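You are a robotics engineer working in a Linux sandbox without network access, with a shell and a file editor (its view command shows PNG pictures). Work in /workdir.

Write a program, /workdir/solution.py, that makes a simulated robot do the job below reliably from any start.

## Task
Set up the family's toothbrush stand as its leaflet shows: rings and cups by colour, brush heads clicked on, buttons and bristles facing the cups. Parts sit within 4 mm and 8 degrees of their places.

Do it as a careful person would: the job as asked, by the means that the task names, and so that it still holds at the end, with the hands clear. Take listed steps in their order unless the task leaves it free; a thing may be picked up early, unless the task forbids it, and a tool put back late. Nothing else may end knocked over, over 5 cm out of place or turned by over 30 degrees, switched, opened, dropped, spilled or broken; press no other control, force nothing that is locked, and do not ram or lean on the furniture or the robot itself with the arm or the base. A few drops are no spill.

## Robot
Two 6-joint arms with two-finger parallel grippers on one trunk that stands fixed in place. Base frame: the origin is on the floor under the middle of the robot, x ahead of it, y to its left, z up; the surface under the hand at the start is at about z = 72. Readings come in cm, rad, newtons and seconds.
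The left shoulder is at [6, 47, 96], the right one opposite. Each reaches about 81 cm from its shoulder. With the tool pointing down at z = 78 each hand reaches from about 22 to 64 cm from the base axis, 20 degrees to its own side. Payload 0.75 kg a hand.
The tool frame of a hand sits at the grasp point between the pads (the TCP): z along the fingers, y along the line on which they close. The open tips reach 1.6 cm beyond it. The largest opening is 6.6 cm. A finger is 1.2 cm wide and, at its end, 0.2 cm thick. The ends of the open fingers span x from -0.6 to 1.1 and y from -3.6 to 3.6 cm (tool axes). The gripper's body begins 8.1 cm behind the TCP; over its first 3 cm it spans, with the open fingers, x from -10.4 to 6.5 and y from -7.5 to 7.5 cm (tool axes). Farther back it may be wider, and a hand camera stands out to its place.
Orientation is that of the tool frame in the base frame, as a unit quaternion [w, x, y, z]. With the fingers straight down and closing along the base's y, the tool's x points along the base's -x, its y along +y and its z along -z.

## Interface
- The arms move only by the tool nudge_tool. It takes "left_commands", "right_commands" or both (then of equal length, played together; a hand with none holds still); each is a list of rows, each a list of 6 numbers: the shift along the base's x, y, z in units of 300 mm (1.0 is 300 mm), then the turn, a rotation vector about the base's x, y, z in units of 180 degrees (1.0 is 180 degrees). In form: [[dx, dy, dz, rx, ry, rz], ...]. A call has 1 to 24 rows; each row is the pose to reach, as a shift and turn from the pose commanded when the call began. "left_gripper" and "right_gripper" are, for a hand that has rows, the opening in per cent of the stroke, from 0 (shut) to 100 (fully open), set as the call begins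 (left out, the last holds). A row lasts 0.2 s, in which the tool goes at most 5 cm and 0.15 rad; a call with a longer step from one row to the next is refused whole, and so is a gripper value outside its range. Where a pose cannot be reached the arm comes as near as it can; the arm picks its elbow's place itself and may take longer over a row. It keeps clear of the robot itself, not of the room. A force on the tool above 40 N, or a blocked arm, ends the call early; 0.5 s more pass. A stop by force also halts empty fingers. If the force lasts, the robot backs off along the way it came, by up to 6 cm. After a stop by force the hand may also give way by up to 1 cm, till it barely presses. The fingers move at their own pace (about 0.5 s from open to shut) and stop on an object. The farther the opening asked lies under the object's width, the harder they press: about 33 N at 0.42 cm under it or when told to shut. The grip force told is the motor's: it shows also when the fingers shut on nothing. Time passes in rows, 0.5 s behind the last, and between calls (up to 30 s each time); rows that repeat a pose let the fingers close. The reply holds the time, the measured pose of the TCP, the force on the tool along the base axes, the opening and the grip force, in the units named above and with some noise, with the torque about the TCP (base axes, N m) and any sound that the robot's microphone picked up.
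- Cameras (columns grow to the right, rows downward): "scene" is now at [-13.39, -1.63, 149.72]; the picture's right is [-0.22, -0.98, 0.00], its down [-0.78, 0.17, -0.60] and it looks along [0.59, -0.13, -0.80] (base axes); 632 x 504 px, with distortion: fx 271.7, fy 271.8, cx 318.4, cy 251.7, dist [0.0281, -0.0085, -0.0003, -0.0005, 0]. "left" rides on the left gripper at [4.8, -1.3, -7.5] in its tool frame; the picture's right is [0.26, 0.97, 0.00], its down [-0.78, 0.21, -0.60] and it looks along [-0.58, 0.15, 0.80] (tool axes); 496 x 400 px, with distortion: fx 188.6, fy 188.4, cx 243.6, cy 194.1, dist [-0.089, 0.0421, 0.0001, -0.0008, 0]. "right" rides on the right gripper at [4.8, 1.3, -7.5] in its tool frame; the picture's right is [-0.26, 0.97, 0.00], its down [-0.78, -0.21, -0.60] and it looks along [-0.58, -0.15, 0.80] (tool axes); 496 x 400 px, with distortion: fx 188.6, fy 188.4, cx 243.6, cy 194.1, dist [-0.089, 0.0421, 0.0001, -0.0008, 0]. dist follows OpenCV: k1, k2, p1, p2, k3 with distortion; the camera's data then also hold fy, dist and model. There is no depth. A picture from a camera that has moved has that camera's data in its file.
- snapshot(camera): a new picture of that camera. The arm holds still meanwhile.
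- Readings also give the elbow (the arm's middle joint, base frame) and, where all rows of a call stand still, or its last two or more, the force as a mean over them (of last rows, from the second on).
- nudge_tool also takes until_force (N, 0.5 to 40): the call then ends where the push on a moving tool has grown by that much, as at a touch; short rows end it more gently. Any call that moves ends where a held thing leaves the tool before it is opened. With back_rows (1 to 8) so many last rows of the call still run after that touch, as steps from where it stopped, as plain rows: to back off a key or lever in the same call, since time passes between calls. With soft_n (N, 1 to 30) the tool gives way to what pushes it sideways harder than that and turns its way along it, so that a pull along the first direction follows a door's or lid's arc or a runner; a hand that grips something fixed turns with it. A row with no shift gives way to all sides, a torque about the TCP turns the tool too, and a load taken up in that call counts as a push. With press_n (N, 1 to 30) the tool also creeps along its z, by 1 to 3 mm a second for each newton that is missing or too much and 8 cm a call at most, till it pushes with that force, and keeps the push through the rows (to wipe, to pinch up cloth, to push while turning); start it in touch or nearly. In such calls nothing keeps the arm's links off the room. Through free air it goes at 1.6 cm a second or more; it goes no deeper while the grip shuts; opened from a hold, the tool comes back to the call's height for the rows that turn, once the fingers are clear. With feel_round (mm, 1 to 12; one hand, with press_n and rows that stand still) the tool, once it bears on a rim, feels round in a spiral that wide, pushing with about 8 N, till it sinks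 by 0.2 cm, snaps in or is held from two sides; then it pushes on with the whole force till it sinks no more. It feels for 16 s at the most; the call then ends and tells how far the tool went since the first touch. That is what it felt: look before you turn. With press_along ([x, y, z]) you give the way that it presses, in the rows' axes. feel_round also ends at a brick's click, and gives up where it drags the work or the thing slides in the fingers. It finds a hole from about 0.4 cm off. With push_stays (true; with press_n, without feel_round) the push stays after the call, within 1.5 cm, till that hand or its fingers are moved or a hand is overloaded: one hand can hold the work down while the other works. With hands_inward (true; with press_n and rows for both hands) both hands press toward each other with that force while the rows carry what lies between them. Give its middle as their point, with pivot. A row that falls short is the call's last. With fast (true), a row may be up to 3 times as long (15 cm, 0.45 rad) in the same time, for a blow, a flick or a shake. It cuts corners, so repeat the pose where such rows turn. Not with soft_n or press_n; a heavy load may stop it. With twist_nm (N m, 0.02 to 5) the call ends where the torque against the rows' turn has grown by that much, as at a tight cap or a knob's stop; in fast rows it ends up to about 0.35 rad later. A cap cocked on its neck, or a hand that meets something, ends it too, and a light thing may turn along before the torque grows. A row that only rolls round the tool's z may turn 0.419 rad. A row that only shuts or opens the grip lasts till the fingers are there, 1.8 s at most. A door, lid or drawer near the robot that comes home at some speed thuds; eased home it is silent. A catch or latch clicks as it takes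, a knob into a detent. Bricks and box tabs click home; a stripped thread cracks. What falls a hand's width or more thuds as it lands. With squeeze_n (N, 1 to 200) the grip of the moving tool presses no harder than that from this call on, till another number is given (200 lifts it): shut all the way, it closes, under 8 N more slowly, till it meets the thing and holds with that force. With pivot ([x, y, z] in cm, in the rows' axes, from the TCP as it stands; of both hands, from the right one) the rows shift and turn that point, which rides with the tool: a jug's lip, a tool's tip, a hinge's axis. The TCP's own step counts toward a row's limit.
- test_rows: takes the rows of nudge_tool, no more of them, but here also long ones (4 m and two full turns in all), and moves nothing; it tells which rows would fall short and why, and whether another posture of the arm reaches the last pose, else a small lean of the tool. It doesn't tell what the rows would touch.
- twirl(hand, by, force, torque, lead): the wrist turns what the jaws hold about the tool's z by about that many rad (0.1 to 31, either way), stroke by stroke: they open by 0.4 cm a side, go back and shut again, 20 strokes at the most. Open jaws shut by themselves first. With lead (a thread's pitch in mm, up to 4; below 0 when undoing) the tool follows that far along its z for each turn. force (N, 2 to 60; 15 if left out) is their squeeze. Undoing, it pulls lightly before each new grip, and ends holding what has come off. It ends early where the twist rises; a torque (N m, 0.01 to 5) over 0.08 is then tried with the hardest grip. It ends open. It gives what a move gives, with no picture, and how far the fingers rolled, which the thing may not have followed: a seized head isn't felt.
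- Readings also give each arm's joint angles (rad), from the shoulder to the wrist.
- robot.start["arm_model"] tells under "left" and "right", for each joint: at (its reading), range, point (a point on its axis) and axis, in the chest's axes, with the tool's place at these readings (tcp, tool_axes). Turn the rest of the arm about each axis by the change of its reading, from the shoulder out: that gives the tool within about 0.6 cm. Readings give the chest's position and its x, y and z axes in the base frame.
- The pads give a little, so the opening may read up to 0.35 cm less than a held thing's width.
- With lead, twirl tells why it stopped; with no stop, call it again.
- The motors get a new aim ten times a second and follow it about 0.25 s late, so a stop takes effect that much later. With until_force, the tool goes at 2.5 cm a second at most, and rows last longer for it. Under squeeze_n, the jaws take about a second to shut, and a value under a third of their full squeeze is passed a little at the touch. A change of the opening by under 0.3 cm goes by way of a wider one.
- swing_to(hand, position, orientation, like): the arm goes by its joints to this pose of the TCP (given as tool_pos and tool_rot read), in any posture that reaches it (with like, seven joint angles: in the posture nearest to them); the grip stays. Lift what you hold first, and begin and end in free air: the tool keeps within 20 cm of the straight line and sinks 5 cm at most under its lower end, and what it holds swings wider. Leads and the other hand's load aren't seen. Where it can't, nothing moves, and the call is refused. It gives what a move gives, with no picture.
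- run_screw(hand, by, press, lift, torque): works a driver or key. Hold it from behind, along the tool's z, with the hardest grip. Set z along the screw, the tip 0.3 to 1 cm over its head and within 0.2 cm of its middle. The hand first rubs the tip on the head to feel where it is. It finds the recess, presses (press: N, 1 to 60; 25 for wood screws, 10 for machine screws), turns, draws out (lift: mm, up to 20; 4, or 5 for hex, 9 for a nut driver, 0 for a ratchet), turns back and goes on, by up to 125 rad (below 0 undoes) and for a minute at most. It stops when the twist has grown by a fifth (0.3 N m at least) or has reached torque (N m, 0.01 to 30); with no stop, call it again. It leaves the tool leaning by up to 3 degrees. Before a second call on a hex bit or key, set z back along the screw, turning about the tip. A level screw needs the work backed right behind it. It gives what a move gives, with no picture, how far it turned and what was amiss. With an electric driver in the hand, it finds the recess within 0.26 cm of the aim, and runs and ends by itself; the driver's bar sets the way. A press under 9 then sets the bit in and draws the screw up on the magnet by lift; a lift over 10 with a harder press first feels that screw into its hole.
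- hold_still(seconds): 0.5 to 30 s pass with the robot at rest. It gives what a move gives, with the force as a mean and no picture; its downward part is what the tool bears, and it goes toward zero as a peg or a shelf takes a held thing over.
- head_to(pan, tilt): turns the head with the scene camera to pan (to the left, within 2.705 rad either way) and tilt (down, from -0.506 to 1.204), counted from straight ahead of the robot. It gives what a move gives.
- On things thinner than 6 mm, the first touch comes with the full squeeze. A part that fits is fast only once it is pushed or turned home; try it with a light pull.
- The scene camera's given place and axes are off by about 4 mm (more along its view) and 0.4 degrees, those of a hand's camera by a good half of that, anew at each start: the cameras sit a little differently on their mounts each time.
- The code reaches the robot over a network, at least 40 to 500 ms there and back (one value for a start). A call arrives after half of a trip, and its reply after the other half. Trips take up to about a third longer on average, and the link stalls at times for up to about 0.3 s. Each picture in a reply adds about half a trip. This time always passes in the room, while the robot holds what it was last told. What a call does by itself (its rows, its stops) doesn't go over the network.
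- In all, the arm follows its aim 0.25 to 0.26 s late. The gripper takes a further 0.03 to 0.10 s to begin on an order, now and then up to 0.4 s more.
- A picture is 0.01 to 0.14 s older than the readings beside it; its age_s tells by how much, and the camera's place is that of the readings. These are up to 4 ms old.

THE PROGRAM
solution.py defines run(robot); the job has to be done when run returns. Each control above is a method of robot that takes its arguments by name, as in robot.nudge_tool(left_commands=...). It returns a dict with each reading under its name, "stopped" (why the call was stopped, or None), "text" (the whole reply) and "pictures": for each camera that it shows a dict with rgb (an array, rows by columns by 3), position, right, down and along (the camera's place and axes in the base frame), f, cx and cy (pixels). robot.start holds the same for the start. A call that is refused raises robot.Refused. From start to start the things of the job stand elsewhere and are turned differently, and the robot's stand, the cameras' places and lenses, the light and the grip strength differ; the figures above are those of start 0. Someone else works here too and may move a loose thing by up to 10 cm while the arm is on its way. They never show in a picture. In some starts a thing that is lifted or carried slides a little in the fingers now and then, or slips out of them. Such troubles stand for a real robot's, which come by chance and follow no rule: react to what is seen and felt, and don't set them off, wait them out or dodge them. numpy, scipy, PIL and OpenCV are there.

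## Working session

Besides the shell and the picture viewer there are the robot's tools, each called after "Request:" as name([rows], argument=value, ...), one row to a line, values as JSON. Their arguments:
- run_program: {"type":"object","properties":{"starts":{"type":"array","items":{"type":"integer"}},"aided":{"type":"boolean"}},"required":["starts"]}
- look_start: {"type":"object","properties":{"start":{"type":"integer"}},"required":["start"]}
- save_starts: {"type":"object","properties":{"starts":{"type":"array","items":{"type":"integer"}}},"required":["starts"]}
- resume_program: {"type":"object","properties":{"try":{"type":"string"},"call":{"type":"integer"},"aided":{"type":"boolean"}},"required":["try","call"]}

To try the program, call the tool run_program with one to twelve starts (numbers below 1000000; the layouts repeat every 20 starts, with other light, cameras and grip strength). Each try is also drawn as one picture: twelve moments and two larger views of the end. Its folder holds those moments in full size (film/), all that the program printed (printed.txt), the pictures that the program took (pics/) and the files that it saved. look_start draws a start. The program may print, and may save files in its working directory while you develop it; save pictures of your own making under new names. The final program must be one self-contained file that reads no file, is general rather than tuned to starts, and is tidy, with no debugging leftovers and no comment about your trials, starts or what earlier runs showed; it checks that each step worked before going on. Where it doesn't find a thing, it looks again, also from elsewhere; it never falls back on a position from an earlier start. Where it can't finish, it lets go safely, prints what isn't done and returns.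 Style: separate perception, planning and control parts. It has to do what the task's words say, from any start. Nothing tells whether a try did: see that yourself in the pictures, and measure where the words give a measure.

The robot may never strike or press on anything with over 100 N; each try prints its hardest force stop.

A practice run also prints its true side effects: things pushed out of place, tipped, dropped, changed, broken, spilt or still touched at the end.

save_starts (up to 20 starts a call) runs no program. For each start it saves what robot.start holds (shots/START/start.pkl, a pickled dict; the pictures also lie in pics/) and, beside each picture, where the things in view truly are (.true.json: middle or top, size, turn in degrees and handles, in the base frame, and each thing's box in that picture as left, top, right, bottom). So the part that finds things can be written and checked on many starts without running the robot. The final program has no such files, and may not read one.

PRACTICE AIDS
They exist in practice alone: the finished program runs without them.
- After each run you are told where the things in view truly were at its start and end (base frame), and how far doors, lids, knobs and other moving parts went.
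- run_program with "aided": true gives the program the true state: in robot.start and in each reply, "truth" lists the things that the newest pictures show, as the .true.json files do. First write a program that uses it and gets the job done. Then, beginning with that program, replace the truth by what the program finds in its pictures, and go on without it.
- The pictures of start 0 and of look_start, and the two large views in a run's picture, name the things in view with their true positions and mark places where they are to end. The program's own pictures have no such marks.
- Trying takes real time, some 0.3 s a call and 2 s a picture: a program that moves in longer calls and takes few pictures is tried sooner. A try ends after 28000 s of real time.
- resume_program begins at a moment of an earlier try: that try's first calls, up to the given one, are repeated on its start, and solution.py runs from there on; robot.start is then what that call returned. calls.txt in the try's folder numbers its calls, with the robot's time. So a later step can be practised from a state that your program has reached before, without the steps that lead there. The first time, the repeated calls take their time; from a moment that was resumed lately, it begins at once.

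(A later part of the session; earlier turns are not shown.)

```bash
cd /workdir && wc -l src/*.py && cat src/h_task.py
```

```text
    15 src/a_head.py
   171 src/b_geometry.py
   354 src/bb_shapes.py
   227 src/c_camera.py
   187 src/d_fit.py
   295 src/e_find.py
   427 src/f_plan.py
   209 src/g_control.py
   471 src/h_task.py
  2356 total


# ======================================================================================
# The job: moving about, looking, handling the parts, and the order of it all
# ======================================================================================

# Hand poses for the left arm (x, y, z, heading, tilt, roll), and the shifts by which one survey differs from the next.
SURVEY = [(58, 15, 98, -90, 40, 180), (63, 24, 100, -55, 45, 180), (47, 19, 98, -60, 45, 180), (41, 24, 100, -40, -15, 45),
          (49, 39, 98, -100, 30, 0), (48, 41, 98, 70, 10, 180), (43, 13, 97, -10, 40, 180), (38, 39, 98, -95, -10, 0),
          (26, 25, 98, 15, 20, 90)]
SURVEY_SHIFTS = [(0, 0, 0), (0, 0, 2), (-3, 3, 3), (2, 5, 2)]
PARKED = (30, 42, 100, -35, 10, 0)
STEPS = [(shape, place) for shape in (HANDLE, RING, HEAD, TUBE, CUP) for place in ((0,) if shape is TUBE else (1, 2, 0, 3))]


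class Mover:
    """Takes the arms about, round all that is in the way."""

    def __init__(self, rig, world):
        self.rig, self.world = rig, world

    def visit(self, arm, goals, space=None):
        """Takes an arm to the first of some joint angles to which there is a way; tells whether there was one."""
        space = space or Space(self.world, arm, self.rig.other(arm))
        for goal in goals:
            route = space.route(goal, arm.opening, arm.part and (arm.part.shape, arm.in_hand))
            if route is not None:
                for waypoints, pace in route:
                    self.rig.travel({arm: waypoints}, pace)
                return True
        return False

    def go(self, arm, goal):
        if not np.isfinite(goal).all() or not self.visit(arm, [goal]):
            raise Trouble(f"no way was found for the {arm.side} arm")

    def go_to(self, arm, tool):
        self.go(arm, arm.chain.solve(tool))

    def go_over(self, arm, tool):
        self.go(arm, Space(self.world, arm).over(arm.chain.solve(tool)))

    def parked(self, arm):
        return np.abs(arm.joints - arm.stance(*PARKED)).max() < 0.08

    def park(self, *arms):
        for arm in arms:
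            if not self.parked(arm):
                self.go(arm, arm.stance(*PARKED))


class Scout:
    """Takes the pictures that keep what is known of the table true."""

    def __init__(self, rig, world, mover):
        self.rig, self.world, self.mover, self.arms = rig, world, mover, rig.arms
        self.shifts = itertools.chain(SURVEY_SHIFTS[:1], itertools.cycle(SURVEY_SHIFTS[1:]))

    def look(self, arm=None):
        view = self.rig.look(arm)
        view.screens = [screen for other in self.arms if other is not arm for screen in other.screens(near=bool(arm))]
        return view

    def open_up(self, arm):
        if arm.opening < STROKE - 0.3:
            self.rig.grip(arm, STROKE)

    def survey(self):
        """Views of the whole table, from other places than the last time; the head's comes last."""
        views, shift = [self.look(arm) for arm in self.arms], np.r_[next(self.shifts), 0, 0, 0]
        for stance in SURVEY:
            self.rig.travel({arm: [arm.stance(*stance + shift)] for arm in self.arms})
            views += [self.look(arm) for arm in self.arms]
        self.rig.travel({arm: [arm.stance(*PARKED)] for arm in self.arms})
        return views + [self.look(arm) for arm in self.arms] + [self.look()]

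    def get_bearings(self):
        """Calibrates the cameras and finds the stand and the parts."""
        views = self.survey()
        calibration = Calibration([arm.eye for arm in self.arms] + [self.rig.head])
        for view in views:
            calibration.add(view)
        calibration.solve()
        for view in views:
            view.screens = []
        balance_colours(views)
        find_stand(self.world, views)
        self.take_stock(views)
        self.world.pins = np.array([p.pose[:3, 3] for p in self.world.known() if p.shape is HEAD]).reshape(-1, 3)

    def search(self):
        """Looks over the whole table again."""
        self.mover.park(*self.arms)
        for arm in self.arms:
            self.open_up(arm)
        self.take_stock(self.survey())

    def take_stock(self, views):
        find_parts(self.world, views)
        self.miss(views[-1:])
        dump(self, "survey")  #DBG

    def miss(self, views):
        """The loose parts that don't show where they were.  Unless one is then found elsewhere, it is just faint."""
        parts = gone(self.world, [part for part in self.world.known() if not part.seated and not part.faint], views)
        for part in parts:
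            part.faint = True
        return parts

    def glance(self, arm):
        """Makes sure that no loose part has left its spot; gives the arm's view."""
        view = self.look(arm)
        for part in self.miss([view, self.look()]):
            raise Doubt(f"the {part} isn't seen where it was")
        return view

    def watch(self, arm, goal):
        """Brings the other arm's camera to the place of the part that this arm holds; gives the arms that see it."""
        other = self.rig.other(arm)
        space, options = plan_watch(self.world, arm, other, goal)
        if not self.mover.visit(other, [q for _, q in options], space):
            return [arm]
        self.open_up(other)
        return [arm, other]

    def inspect(self, parts, front):
        """Close views of parts whose fronts have this bearing."""
        views = []
        for side in (-1, 1):
            options = [(cost + 1.5 * self.mover.parked(arm), arm, q) for arm in self.arms
                       for cost, q in plan_front_view(self.world, arm, parts, front, side)]
            for _, arm, q in sorted(options, key=lambda option: option[0]):
                self.mover.park(self.rig.other(arm))
                if self.mover.visit(arm, [q]):
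                    self.open_up(arm)
                    views.append(self.look(arm))
                    break
        return views

    def study(self, part):
        """Finds finely how a standing part is turned."""
        views = self.inspect([part], yaw_of(part.pose)) if lean_of(part.pose) < 0.2 else []
        fit = locate(self.world, part, part.pose, views)
        part.studied = fit.support > 0.33 and fit.mark > 0.5
        print("   study %.2f mark %.2f views %d" % (fit.support, fit.mark, len(views)), (fit.pose - part.pose)[:3, 3].round(2), "yaw %.1f -> %.1f" % tuple(np.degrees([yaw_of(part.pose), yaw_of(fit.pose)])), DEBUG["t"], len(DEBUG["recorder"].log))  #DBG
        if part.studied:
            part.pose = fit.pose
        elif gone(self.world, [part], views):
            raise Doubt(f"the {part} isn't seen where it was")

    def check(self, part, views=()):
        """Finds out whether a part sits in its place, and how it and those stacked with it are turned."""
        world = self.world
        stack = world.stack(part)
        fronts = [] if part.shape is CUP and len(views) > 1 else self.inspect(stack, yaw_of(world.goal(part)))
        for i, each in enumerate(stack if fronts or views else ()):
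            fit, goal = locate_seated(world, each, fronts + list(views)), world.goal(each)
            print("   seat", each, "%.2f mark %.2f n %d fronts %d" % (fit.support, fit.mark, fit.count, len(fronts)), "aside %.2f above %.2f lean %.1f turn %.1f" % tuple(misfit(each.shape, fit.pose, goal) * np.array([1, 1, 57.3, 57.3])), DEBUG["t"], len(DEBUG["recorder"].log))  #DBG
            trusted = each.seated or each.clicked
            if each.shape.mark and fronts and fit.mark < 0.3 and not trusted:
                fit.pose = fit.pose @ upright((0, 0, 0), rad(120) - misfit(each.shape, fit.pose, goal).turned)
            seen = fit.support > 0.3 or trusted and (fit.support > 0.2 or fit.count < 30)
            slack = 1 if not trusted else 2 if each.shape is CUP else 3
            each.seated = seen and sits(each.shape, fit.pose, goal, slack)
            upheld = each.seated and (each.clicked or each.shape is not HEAD)
            each.pose = upright(goal[:3, 3], yaw_of(fit.pose)) if upheld else fit.pose
            if not each.seated:
                for rider in stack[i:]:
                    rider.seated = False
                if not seen:
                    raise Doubt(f"the {each} isn't seen in its place")
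                return


class Worker:
    """Picks parts up, and puts them down or in their places."""

    # Where a part is aimed at, time after time, when it doesn't go into its place.
    AIMS = 0.12 * np.array([(0, 0, 0), (0, 0, 0), (1, 0, 0), (0, 1, 0), (-1, 0, 0), (0, -1, 0)])

    def __init__(self, rig, world, mover, scout):
        self.rig, self.world, self.mover, self.scout = rig, world, mover, scout

    def approach(self, arm, part, access):
        """Brings the open hand before a part, and makes sure of where that is."""
        ready = shifted(part.pose @ access.grasp, access.away)
        self.mover.park(self.rig.other(arm))
        self.mover.go_over(arm, ready)
        self.rig.grip(arm, access.opening)
        self.scout.glance(arm)
        self.mover.go_to(arm, ready)
        fit = locate(self.world, part, part.pose, [self.scout.glance(arm)], 0.25, front=False)
        miss = misfit(part.shape, fit.pose, part.pose)
        print("   seen %.2f n %d" % (fit.support, fit.count), (fit.pose - part.pose)[:3, 3].round(2), "lean %.1f" % np.degrees(miss.lean), DEBUG["t"], len(DEBUG["recorder"].log))  #DBG
        if fit.support < 0.33 or miss.lean > 0.25 and part.shape is not RING:
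            raise Doubt(f"the {part} isn't where it was")
        part.pose = fit.pose
        if miss.aside > 0.5 or miss.lean > 0.25:
            raise Trouble(f"the {part} has moved")

    def take(self, arm, part, access):
        """Closes the fingers on a part where it rests."""
        rig = self.rig
        self.approach(arm, part, access)
        tool = shifted(part.pose @ access.grasp, -UP * 0.15 * (part.shape is RING))
        rig.straight(arm, shifted(tool, access.away * 0.25))
        rig.straight(arm, tool, 0.5, free=False)
        if np.linalg.norm(difference(tool, arm.tool)[:3]) > 0.2:
            rig.straight(arm, tool, 0.5, free=False)
        in_hand = inverse(arm.tool) @ part.pose
        in_hand[1, 3] = inverse(access.grasp)[1, 3]
        print("   at grasp", (difference(tool, arm.tool)[:3] * 10).round(1))  #DBG
        rig.grip(arm, 0, GRIPS[part.shape].squeeze)
        print("   gripped", arm.opening, round(width_at(part.shape, access.grasp), 2), (difference(tool, arm.tool)[:3] * 10).round(1), len(DEBUG["recorder"].log))  #DBG
        if not -0.6 < arm.opening - width_at(part.shape, access.grasp) < 0.35:
            self.release(arm, access)
            raise Doubt(f"the {part} wasn't gripped")
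        arm.part, arm.in_hand = part, in_hand

    def release(self, arm, access):
        arm.part = None
        self.rig.grip(arm, access.opening)
        self.rig.straight(arm, shifted(arm.tool, access.away))

    def check_hold(self, arm, views=None):
        """Makes sure that the part is still in the hand, and finds how it lies there; tells whether it was seen."""
        part = arm.part
        if arm.opening < 0.25:
            raise Doubt(f"the {part} slipped out of the fingers")
        fit = locate_held(self.world, part, arm.tool, views or [self.scout.look(arm)])
        change = difference(inverse(arm.tool) @ fit.pose, arm.in_hand)  #DBG
        print("   held %.2f n %d spread %.2f" % (fit.support, fit.count, fit.spread), change[:3].round(2), np.degrees(change[3:]).round(1), arm.opening)  #DBG
        if fit.support > 0.33:
            part.pose, arm.in_hand = fit.pose, inverse(arm.tool) @ fit.pose
        return fit.support > 0.33

    def set_down(self, plan):
        """Puts the held part on the tray."""
        arm, part = plan.arm, plan.part
        self.mover.go_to(arm, shifted(tool_for(arm, plan.goal, plan.goal @ plan.place.grasp), UP * 2.5))
        self.check_hold(arm)
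        tool = tool_for(arm, plan.goal, arm.tool)
        self.rig.straight(arm, shifted(tool, UP * 0.5), 0.5)
        self.rig.straight(arm, shifted(tool, -UP * 0.25), 0.3, free=False)
        pose = tool @ arm.in_hand
        self.release(arm, plan.place)
        fit = locate(self.world, part, pose, [self.scout.look(arm)], front=False)
        print("   staged %.2f" % fit.support, (fit.pose - pose)[:3, 3].round(2), DEBUG["t"], len(DEBUG["recorder"].log))  #DBG
        part.pose = fit.pose
        if fit.support < 0.38:
            raise Doubt(f"the {part} isn't seen where it was put")

    def align(self, arm, watchers, hover):
        """Holds the part straight over its place, as the cameras see both; gives that place."""
        part = arm.part
        for _ in range(4):
            views = [self.scout.look(watcher) for watcher in watchers]
            for view in views[1:]:
                view.doubt = 0.25
            goal, views = locate_goal(self.world, part, views)
            seen = self.check_hold(arm, views)
            miss = misfit(part.shape, part.pose, shifted(goal, hover))
            print("   hover aside %.2f above %.2f lean %.1f turn %.1f" % tuple(miss * np.array([1, 1, 57.3, 57.3])), DEBUG["t"], len(DEBUG["recorder"].log))  #DBG
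            if seen and (np.abs(miss) < [0.3, 0.4, 0.035, 0.035]).all():
                break
            self.rig.straight(arm, shifted(tool_for(arm, goal, arm.tool), hover), 0.5)
        if not seen:
            raise Trouble(f"the {part} isn't seen in the hand")
        return goal

    def insert(self, arm, goal):
        """Lowers the held part into or onto its place; tells whether it got there."""
        part, rig = arm.part, self.rig
        depth = GRIPS[part.shape].depth

        def left():
            return part.pose[2, 3] - goal[2, 3]

        if part.shape is RING:
            depth, tool = NECK_TOP - SHOULDER, tool_for(arm, goal, arm.tool)
            rig.straight(arm, shifted(tool, UP * (depth + 0.4)), 0.4)
            rig.straight(arm, shifted(tool, UP * (depth - 0.7)), 0.3, free=False)
        else:
            rig.glide(arm, arm.in_hand[:3, 3], goal[:3, 3] + UP * (depth + 0.05))
        if left() > depth - 0.33:
            rig.shift(arm, [-UP * 0.2, -UP * 0.4])
            print("   again", ((part.pose - goal)[:3, 3] * 10).round(1), arm.force)  #DBG
        if left() > depth - 0.33:
            return False
        rig.straight(arm, shifted(arm.tool, -UP * (left() + 0.3)), 0.3, free=False)
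        print("   down", ((part.pose - goal)[:3, 3] * 10).round(1), arm.force, DEBUG["t"], len(DEBUG["recorder"].log))  #DBG
        return left() < 0.45

    def click(self, arm):
        self.rig.press(arm, arm.in_hand[:3, 3], (4, 8, 12, 15, 18, 22))

    def place(self, plan):
        """Puts the held part in its place."""
        arm, part, rig = plan.arm, plan.part, self.rig
        hover = UP * GRIPS[part.shape].depth + (0.7 * UP if part.shape is RING else -1.2 * arm.slant(plan.goal[:3, 3]))
        tool = shifted(tool_for(arm, plan.goal, plan.goal @ plan.place.grasp), hover)
        self.mover.go_to(arm, shifted(tool, UP * 1.2))
        self.check_hold(arm)
        rig.straight(arm, shifted(tool_for(arm, plan.goal, tool), hover), 0.5)
        watchers = self.scout.watch(arm, plan.goal)
        for aim in self.AIMS:
            goal = self.align(arm, watchers, hover)
            if self.insert(arm, shifted(goal, aim)):
                if part.studied:
                    self.click(arm)
                self.release(arm, plan.place)
                return self.scout.check(part, [self.scout.look(watcher) for watcher in watchers])
            rig.straight(arm, shifted(arm.tool, UP * (goal[2, 3] + hover[2] - part.pose[2, 3])), 0.5, free=False)
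            rig.straight(arm, shifted(tool_for(arm, goal, arm.tool), hover), 0.5)
        raise Trouble(f"the {part} doesn't go into its place")

    def put(self, plan):
        (self.place if plan.final else self.set_down)(plan)

    def transfer(self, plan):
        self.take(plan.arm, plan.part, plan.pick)
        self.rig.straight(plan.arm, shifted(plan.arm.tool, UP * LIFT), 0.6)
        self.check_hold(plan.arm)
        self.put(plan)

    def carry_on(self, arm, goal, final):
        """Plans anew for a part that is still in the hand."""
        self.mover.park(self.rig.other(arm))
        self.check_hold(arm)
        plan = Planner(self.world, [arm], arm.part).onward(goal, final)
        if not plan:
            raise Trouble(f"there is no room to put the {arm.part} down")
        self.put(plan)

    def let_go(self, arm):
        """Lowers a part that can't be put anywhere else to what is under it."""
        cloud = arm.part.cloud
        try:
            self.rig.straight(arm, shifted(arm.tool, -UP * (cloud[:, 2] - self.world.ground(cloud)).min()), 0.4, free=False)
        finally:
            self.release(arm, Access(0, None, UP * LIFT, min(arm.opening + 1.5, STROKE)))
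        raise Doubt("a part had to be let go")

    def adjust(self, part):
        """Turns a seated part in its place, and clicks a head on."""
        turn = -misfit(part.shape, part.pose, self.world.goal(part)).turned
        plan = Planner(self.world, self.rig.arms, part).direct(part.pose @ upright((0, 0, 0), turn))
        if not plan:
            raise Trouble(f"the {part} can't be gripped in its place")
        print("adjust", part, part.place, plan.arm.side, "%.1f by %.1f" % (plan.cost, np.degrees(turn)), angles(part.pose @ plan.pick.grasp), DEBUG["t"], len(DEBUG["recorder"].log))  #DBG
        arm = plan.arm
        self.take(arm, part, plan.pick)
        try:
            if abs(turn) > rad(1):
                self.rig.turn(arm, part.pose[:3, 3], turn)
            if part.shape is HEAD and not part.clicked:
                self.click(arm)
        finally:
            self.release(arm, plan.place)
        self.scout.check(part)


class Job:
    """Works through the leaflet's steps, and takes up again what goes wrong."""

    MOVES = 10

    def __init__(self, robot):
        self.rig, self.world = Rig(robot), World()
        self.mover = Mover(self.rig, self.world)
        self.scout = Scout(self.rig, self.world, self.mover)
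        self.worker = Worker(self.rig, self.world, self.mover, self.scout)
        self.mishaps, self.unsure, self.moves = (Trouble, robot.Refused), False, Counter()

    def attempt(self, action, *arguments):
        """Tells whether an action went well.  If not, notes what has to be looked for again."""
        try:
            action(*arguments)
            return True
        except self.mishaps as mishap:
            print(f"Setback: {mishap}.")
            setback(self)  #DBG
            self.unsure |= isinstance(mishap, Doubt)
        for arm in self.rig.arms:
            if arm.part:
                self.rig.grip(arm, 0, GRIPS[arm.part.shape].squeeze)
                if arm.opening < 0.25:
                    arm.part.pose, arm.part, self.unsure = None, None, True
        return False

    def done(self, shape, place):
        part = self.world.seated(shape, place)
        if not part or shape is HEAD and not part.clicked:
            return False
        return abs(misfit(shape, part.pose, self.world.goal(part)).turned) < rad(5)

    def advance(self, shape, place):
        """Makes one move toward having a step done."""
        world = self.world
        if self.unsure or not (world.seated(shape, place) or candidates(world, shape, place)):
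            self.scout.search()
            self.unsure = False
        if world.seated(shape, place):
            return self.worker.adjust(world.seated(shape, place))
        parts = candidates(world, shape, place)
        if not parts:
            self.moves[shape, place] += 2
            raise Trouble(f"a {shape.kind} isn't found")
        goal = world.goal(parts[0], place)
        if parts[0].place == place and sits(shape, parts[0].pose, goal, 1.5):
            self.scout.check(parts[0])
        if not parts[0].seated:
            plan = plan_step(world, self.rig.arms, parts, goal)
            if plan and plan.final and shape is HEAD:
                self.scout.study(plan.part)
                plan = plan_step(world, self.rig.arms, [plan.part], goal)
            self.carry(plan, parts, place, goal)

    def carry(self, plan, parts, place, goal):
        """Carries out a transfer, and sees to it that the hand is empty afterwards."""
        if not plan:
            raise Doubt(f"no grasp is found for the {parts[0]}")
        print(plan.part, place, plan.arm.side, "final" if plan.final else "staged", "%.1f" % plan.cost, angles(plan.part.pose @ plan.pick.grasp), angles(plan.goal @ plan.place.grasp), DEBUG["t"], len(DEBUG["recorder"].log))  #DBG
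        if plan.part in parts:
            self.world.assign(plan.part, place)
        self.attempt(self.worker.transfer, plan)
        for final in (plan.final, False, False):
            if plan.arm.part:
                self.attempt(self.worker.carry_on, plan.arm, goal, final)
        if plan.arm.part:
            self.worker.let_go(plan.arm)

    def work(self, steps):
        """Keeps at the first of the steps that is open and hasn't used up its moves."""
        while todo := [s for s in steps if self.world.has_place(*s) and not self.done(*s) and self.moves[s] < self.MOVES]:
            self.moves[todo[0]] += 1
            self.attempt(self.advance, *todo[0])
            dump(self, "step")  #DBG

    def recheck(self, parts):
        for part in parts:
            if part.seated:
                self.attempt(self.scout.check, part)

    def look_back(self):
        """Looks closely at any part that, from afar, seems to have left its place."""
        self.mover.park(*self.rig.arms)
        self.recheck(gone(self.world, self.world.known(), [self.scout.look()]))

    def do(self):
        """Gives the steps that aren't done."""
        if not any(self.attempt(self.scout.get_bearings) for _ in SURVEY_SHIFTS):
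            return STEPS
        self.unsure = len(self.world.known()) < len(self.world.parts)
        self.work([step for step in STEPS if step[0] is not CUP])
        self.recheck([part for part in self.world.parts if part.shape is HEAD])
        self.work(STEPS)
        self.attempt(self.look_back)
        self.work(STEPS)
        for arm in self.rig.arms:
            self.attempt(self.mover.park, arm)
        dump(self, "end")  #DBG
        return [step for step in STEPS if not self.done(*step)]


def run(robot):
    undone = Job(robot).do()
    for shape, place in undone:
        print(f"Not done: the {shape.kind}" + ("." if shape is TUBE else f" of the {COLOURS[place]} place."))
    if not undone:
        print("The stand is set up.")
```

```bash
cd /workdir && cat src/g_control.py
```

```text
# ======================================================================================
# Control
# ======================================================================================

class Arm:
    """One arm's state, and the aims that make up for its sag and for the play of its sticking joints."""

    PLAY = np.array([4.3, 11.5, 8.3, 2.3, 1.9, 3.7]) / 1000
    SAG = np.array([0, 0.17, 0.17, 0.8, 0.43, 0.8]) / 1000
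    STIFFNESS = np.array([100, 260, 235, 50, 100, 50]) * 100

    def __init__(self, side, start):
        self.side, self.hand = side, 1 if side == "left" else -1
        self.model = Chain(start["arm_model"][side], make_pose(start["chest position"], np.transpose(start["chest axes"])))
        self.read(start)
        self.eye = Eye(start["pictures"][side], self.model, self.model.forward(self.reading))
        self.aim, self.bias = self.reading.copy(), np.zeros(6)
        self.part, self.in_hand = None, None

    def read(self, reply):
        self.angles = reply[self.side + "_joint angles"]
        q = np.array(self.angles)[Chain.JOINTS]
        self.reading = self.model.refine(make_pose(reply[self.side + "_tool_pos"], self.model.forward(q)[:3, :3]), q)
        self.opening, self.force = reply[self.side + "_opening"], np.array(reply[self.side + "_contact_force"])

    @property
    def chain(self):
        return self.eye.chain

    @property
    def joints(self):
        return self.reading + self.eye.zeros

    @property
    def tool(self):
        return self.chain.forward(self.joints)

    def screens(self, near):
        """What of this arm hides things from a camera; from afar its rough bulk will do."""
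        hand = Hand(self.tool, self.opening)
        return [Balls(arm_balls(self.chain, self.joints)), hand if near else Balls(hand.balls())]

    def stance(self, x, y, z, heading, tilt, roll):
        """The joint angles for a pose that is given for the left arm, in degrees, and mirrored for the right one."""
        return self.chain.solve(make_pose((x, y * self.hand, z), hand_turn(*rad([heading * self.hand, tilt, roll * self.hand]))))

    def slant(self, point):
        """A way down to a point on which each of the three big joints keeps turning."""
        outward = unit((point - self.chain.shoulder) * [1, 1, 0])
        return 0.4 * outward + 0.3 * self.hand * np.cross(outward, UP) - UP

    def rest_aim(self, q):
        """The aim under which the joints rest at q, in the middle of their play."""
        tool, points, axes = self.chain.frames(q)
        weights = ((points[2], 2), (points[4], 4), (apply(tool, (-2, 0, -11)), 6))
        moment = sum(np.cross(axes, place - points)[:, 2] * (np.arange(6) < joints) for place, joints in weights)
        return q - self.eye.zeros + self.SAG * moment + self.bias

    def aims(self, path):
        """The aims that lead along a path of joint angles, and the way that each joint last turns."""
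        way, aims, reached = np.zeros(6), [], self.joints
        for q in path:
            moving = np.abs(q - reached) > 3e-4
            way, reached = np.where(moving, np.sign(q - reached), way), np.where(moving, q, reached)
            aims.append(self.rest_aim(q) + way * self.PLAY)
        return aims, way


class Rig:
    """The robot's controls: joint paths, the grippers and the cameras."""

    def __init__(self, robot):
        self.robot = robot
        self.arms = [Arm(side, robot.start) for side in SIDES]
        self.head = Eye(robot.start["pictures"]["scene"])
        for arm in self.arms:
            self.anchor(arm)

    def other(self, arm):
        return self.arms[arm is self.arms[0]]

    def read(self, reply):
        for arm in self.arms:
            arm.read(reply)
            if arm.part:
                arm.part.pose = arm.tool @ arm.in_hand
                arm.part.clicked |= arm.part.shape is HEAD and "snap" in str(reply.get("heard"))
        DEBUG["t"] = reply["t"]  #DBG
        return reply

    def anchor(self, arm):
        """Gives the arm a known aim where it stands; rows count from the last aim."""
        arm.aim = arm.rest_aim(arm.joints)
        pose = arm.model.forward(arm.aim)
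        quaternion = np.roll(Rotation.from_matrix(pose[:3, :3]).as_quat(), 1)
        try:
            self.read(self.robot.swing_to(hand=arm.side, position=pose[:3, 3].tolist(),
                                          orientation=quaternion.tolist(), like=list(arm.angles)))
        except self.robot.Refused:
            arm.aim = arm.rest_aim(arm.joints)

    def send(self, aims, **options):
        """Plays lists of aims, one for each arm named; returns the last reply."""
        for arm, todo in aims.items():
            aims[arm] = []
            for a, b in zip([arm.aim] + todo, todo):
                step = difference(arm.model.forward(b), arm.model.forward(a))
                count = int(max(np.linalg.norm(step[:3]) / 4.6, np.linalg.norm(step[3:]) / 0.14)) + 1
                aims[arm] += list(np.linspace(a, b, count + 1)[1:])
        length = max(map(len, aims.values()))
        for chunk in np.array_split(np.arange(length), -(-length // 24)):
            for arm, todo in aims.items():
                begin, rows = arm.model.forward(arm.aim), [todo[min(i, len(todo) - 1)] for i in chunk]
                options[arm.side + "_commands"] = [
                    (difference(arm.model.forward(q), begin) / np.repeat([30, np.pi], 3)).tolist() for q in rows]
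                arm.aim = rows[-1]
            reply = self.read(self.robot.nudge_tool(**options))
            if reply.get("heard"): print("   SOUND", reply["heard"])  #DBG
            if reply["stopped"] or "out of reach" in reply["text"]:
                print("STOP", reply["stopped"], [l for l in reply["text"].split("\n") if "reach" in l])  #DBG
                for arm in aims:
                    self.anchor(arm)
                raise Doubt(f"the arm was stopped: {reply['stopped'] or 'out of reach'}")
        return reply

    def travel(self, routes, pace=2.4, free=True):
        """Moves arms through their joint waypoints, easing in and out, at about pace cm a row."""
        paths, lengths = {}, {}
        for arm, route in routes.items():
            corners = [arm.joints] + list(route)
            paths[arm] = np.vstack([corners[:1]] + [np.linspace(a, b, 5)[1:] for a, b in zip(corners, corners[1:])])
            tools = [arm.chain.forward(q) for q in paths[arm]]
            steps = np.array([difference(b, a) for a, b in zip(tools, tools[1:])])
            costs = np.c_[np.linalg.norm(steps[:, :3], axis=1), 28 * np.linalg.norm(steps[:, 3:], axis=1),
                          20 * np.abs(np.diff(paths[arm], axis=0))].max(axis=1)
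            lengths[arm] = np.r_[0, np.cumsum(costs + 1e-9)]
        rows = max(length[-1] for length in lengths.values()) / pace + 2
        legs = int(rows / 19) + 1
        ease = (1 - np.cos(np.linspace(0, np.pi, int(rows / legs) + 1)[1:])) / 2
        for leg in range(legs):
            aims, ways = {}, {}
            for arm, length in lengths.items():
                marks = (leg + ease) / legs * length[-1]
                aims[arm], ways[arm] = arm.aims(np.array([np.interp(marks, length, q) for q in paths[arm].T]).T)
                if leg == legs - 1:
                    aims[arm] += [aims[arm][-1]] * 2 + [arm.rest_aim(paths[arm][-1])]
            self.send(aims)
        for arm, path in paths.items():
            if free:
                arm.bias = np.clip(arm.bias + 0.5 * (path[-1] - arm.joints) * np.abs(ways[arm]), -0.03, 0.03)

    def straight(self, arm, goal, pace=1.0, free=True):
        """Moves the tool along a straight line to a pose."""
        start = arm.tool
        count = int(np.linalg.norm(difference(goal, start)[:3]) / 2) + 1
        route = arm.chain.solve(np.array([between(start, goal, (i + 1) / count) for i in range(count)]))
        if not np.isfinite(route).all() or np.abs(route[-1] - arm.joints).max() > 1.2:
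            raise Trouble("a straight move is out of reach")
        self.travel({arm: route}, pace, free)

    def turn(self, arm, point, angle):
        """Turns the tool about the vertical through a point."""
        turns = [upright(point, share * angle) @ make_pose(-point) for share in np.linspace(0, 1, int(abs(angle) / 0.05) + 2)[1:]]
        route = arm.chain.solve(np.array(turns) @ arm.tool)
        if not np.isfinite(route).all():
            raise Trouble("a turn is out of reach")
        self.travel({arm: route}, 0.6, free=False)

    def shift(self, arm, shifts):
        """Shifts the aim without turning it, which the arm follows more finely than a turn."""
        start = arm.model.forward(arm.aim)
        self.send({arm: [arm.model.refine(shifted(start, shift), arm.aim) for shift in shifts]})

    def glide(self, arm, point, target):
        """Brings a point that rides with the tool down to a target, on a slant on which no joint has to turn back."""
        way = arm.slant(target)
        for left in (0.75, 0.5, 0.25, 0):
            miss = target - way * left - apply(arm.tool, point)
            self.shift(arm, [miss / 2, miss] + [miss + way * 0.1, miss + way * 0.1 - UP * 0.6] * (left == 0))
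            print("   glide", left, ((apply(arm.tool, point) - target + way * left) * 10).round(1), arm.force)  #DBG

    def press(self, arm, point, forces):
        """Pushes straight down at a point that rides with the tool, ever harder till the held part clicks, and eases off."""
        give = -arm.chain.jacobian(arm.joints, apply(arm.tool, point))[2] / arm.STIFFNESS
        rest = arm.rest_aim(arm.joints) + np.sign(give) * arm.PLAY
        before, start = apply(arm.tool, point), arm.joints  #DBG
        for force in forces:
            if not arm.part.clicked:
                self.send({arm: list(np.linspace(arm.aim, rest + give * force, 4)[1:])})
                print("   press", force, ((apply(arm.tool, point) - before) * 10).round(1), arm.force, ((arm.joints - start) * 1000).round(0), arm.part.clicked)  #DBG
        self.send({arm: list(np.linspace(arm.aim, arm.rest_aim(arm.joints), 6)[1:])})

    def grip(self, arm, opening, squeeze=200):
        share = float(np.clip(100 * opening / STROKE, 0, 100))
        self.send({arm: [arm.aim] * (7 if opening == 0 else 3)}, squeeze_n=squeeze, **{arm.side + "_gripper": share})

    def look(self, arm=None):
        """A picture from an arm's camera, or else from the head's."""
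        side = arm.side if arm else "scene"
        picture = self.robot.snapshot(camera=side)["pictures"][side]
        if not arm:
            return View(picture, self.head)
        view = View(picture, arm.eye, arm.reading, arm.opening)
        arm.reading = view.joints
        if arm.part:
            arm.part.pose = arm.tool @ arm.in_hand
        return view
```

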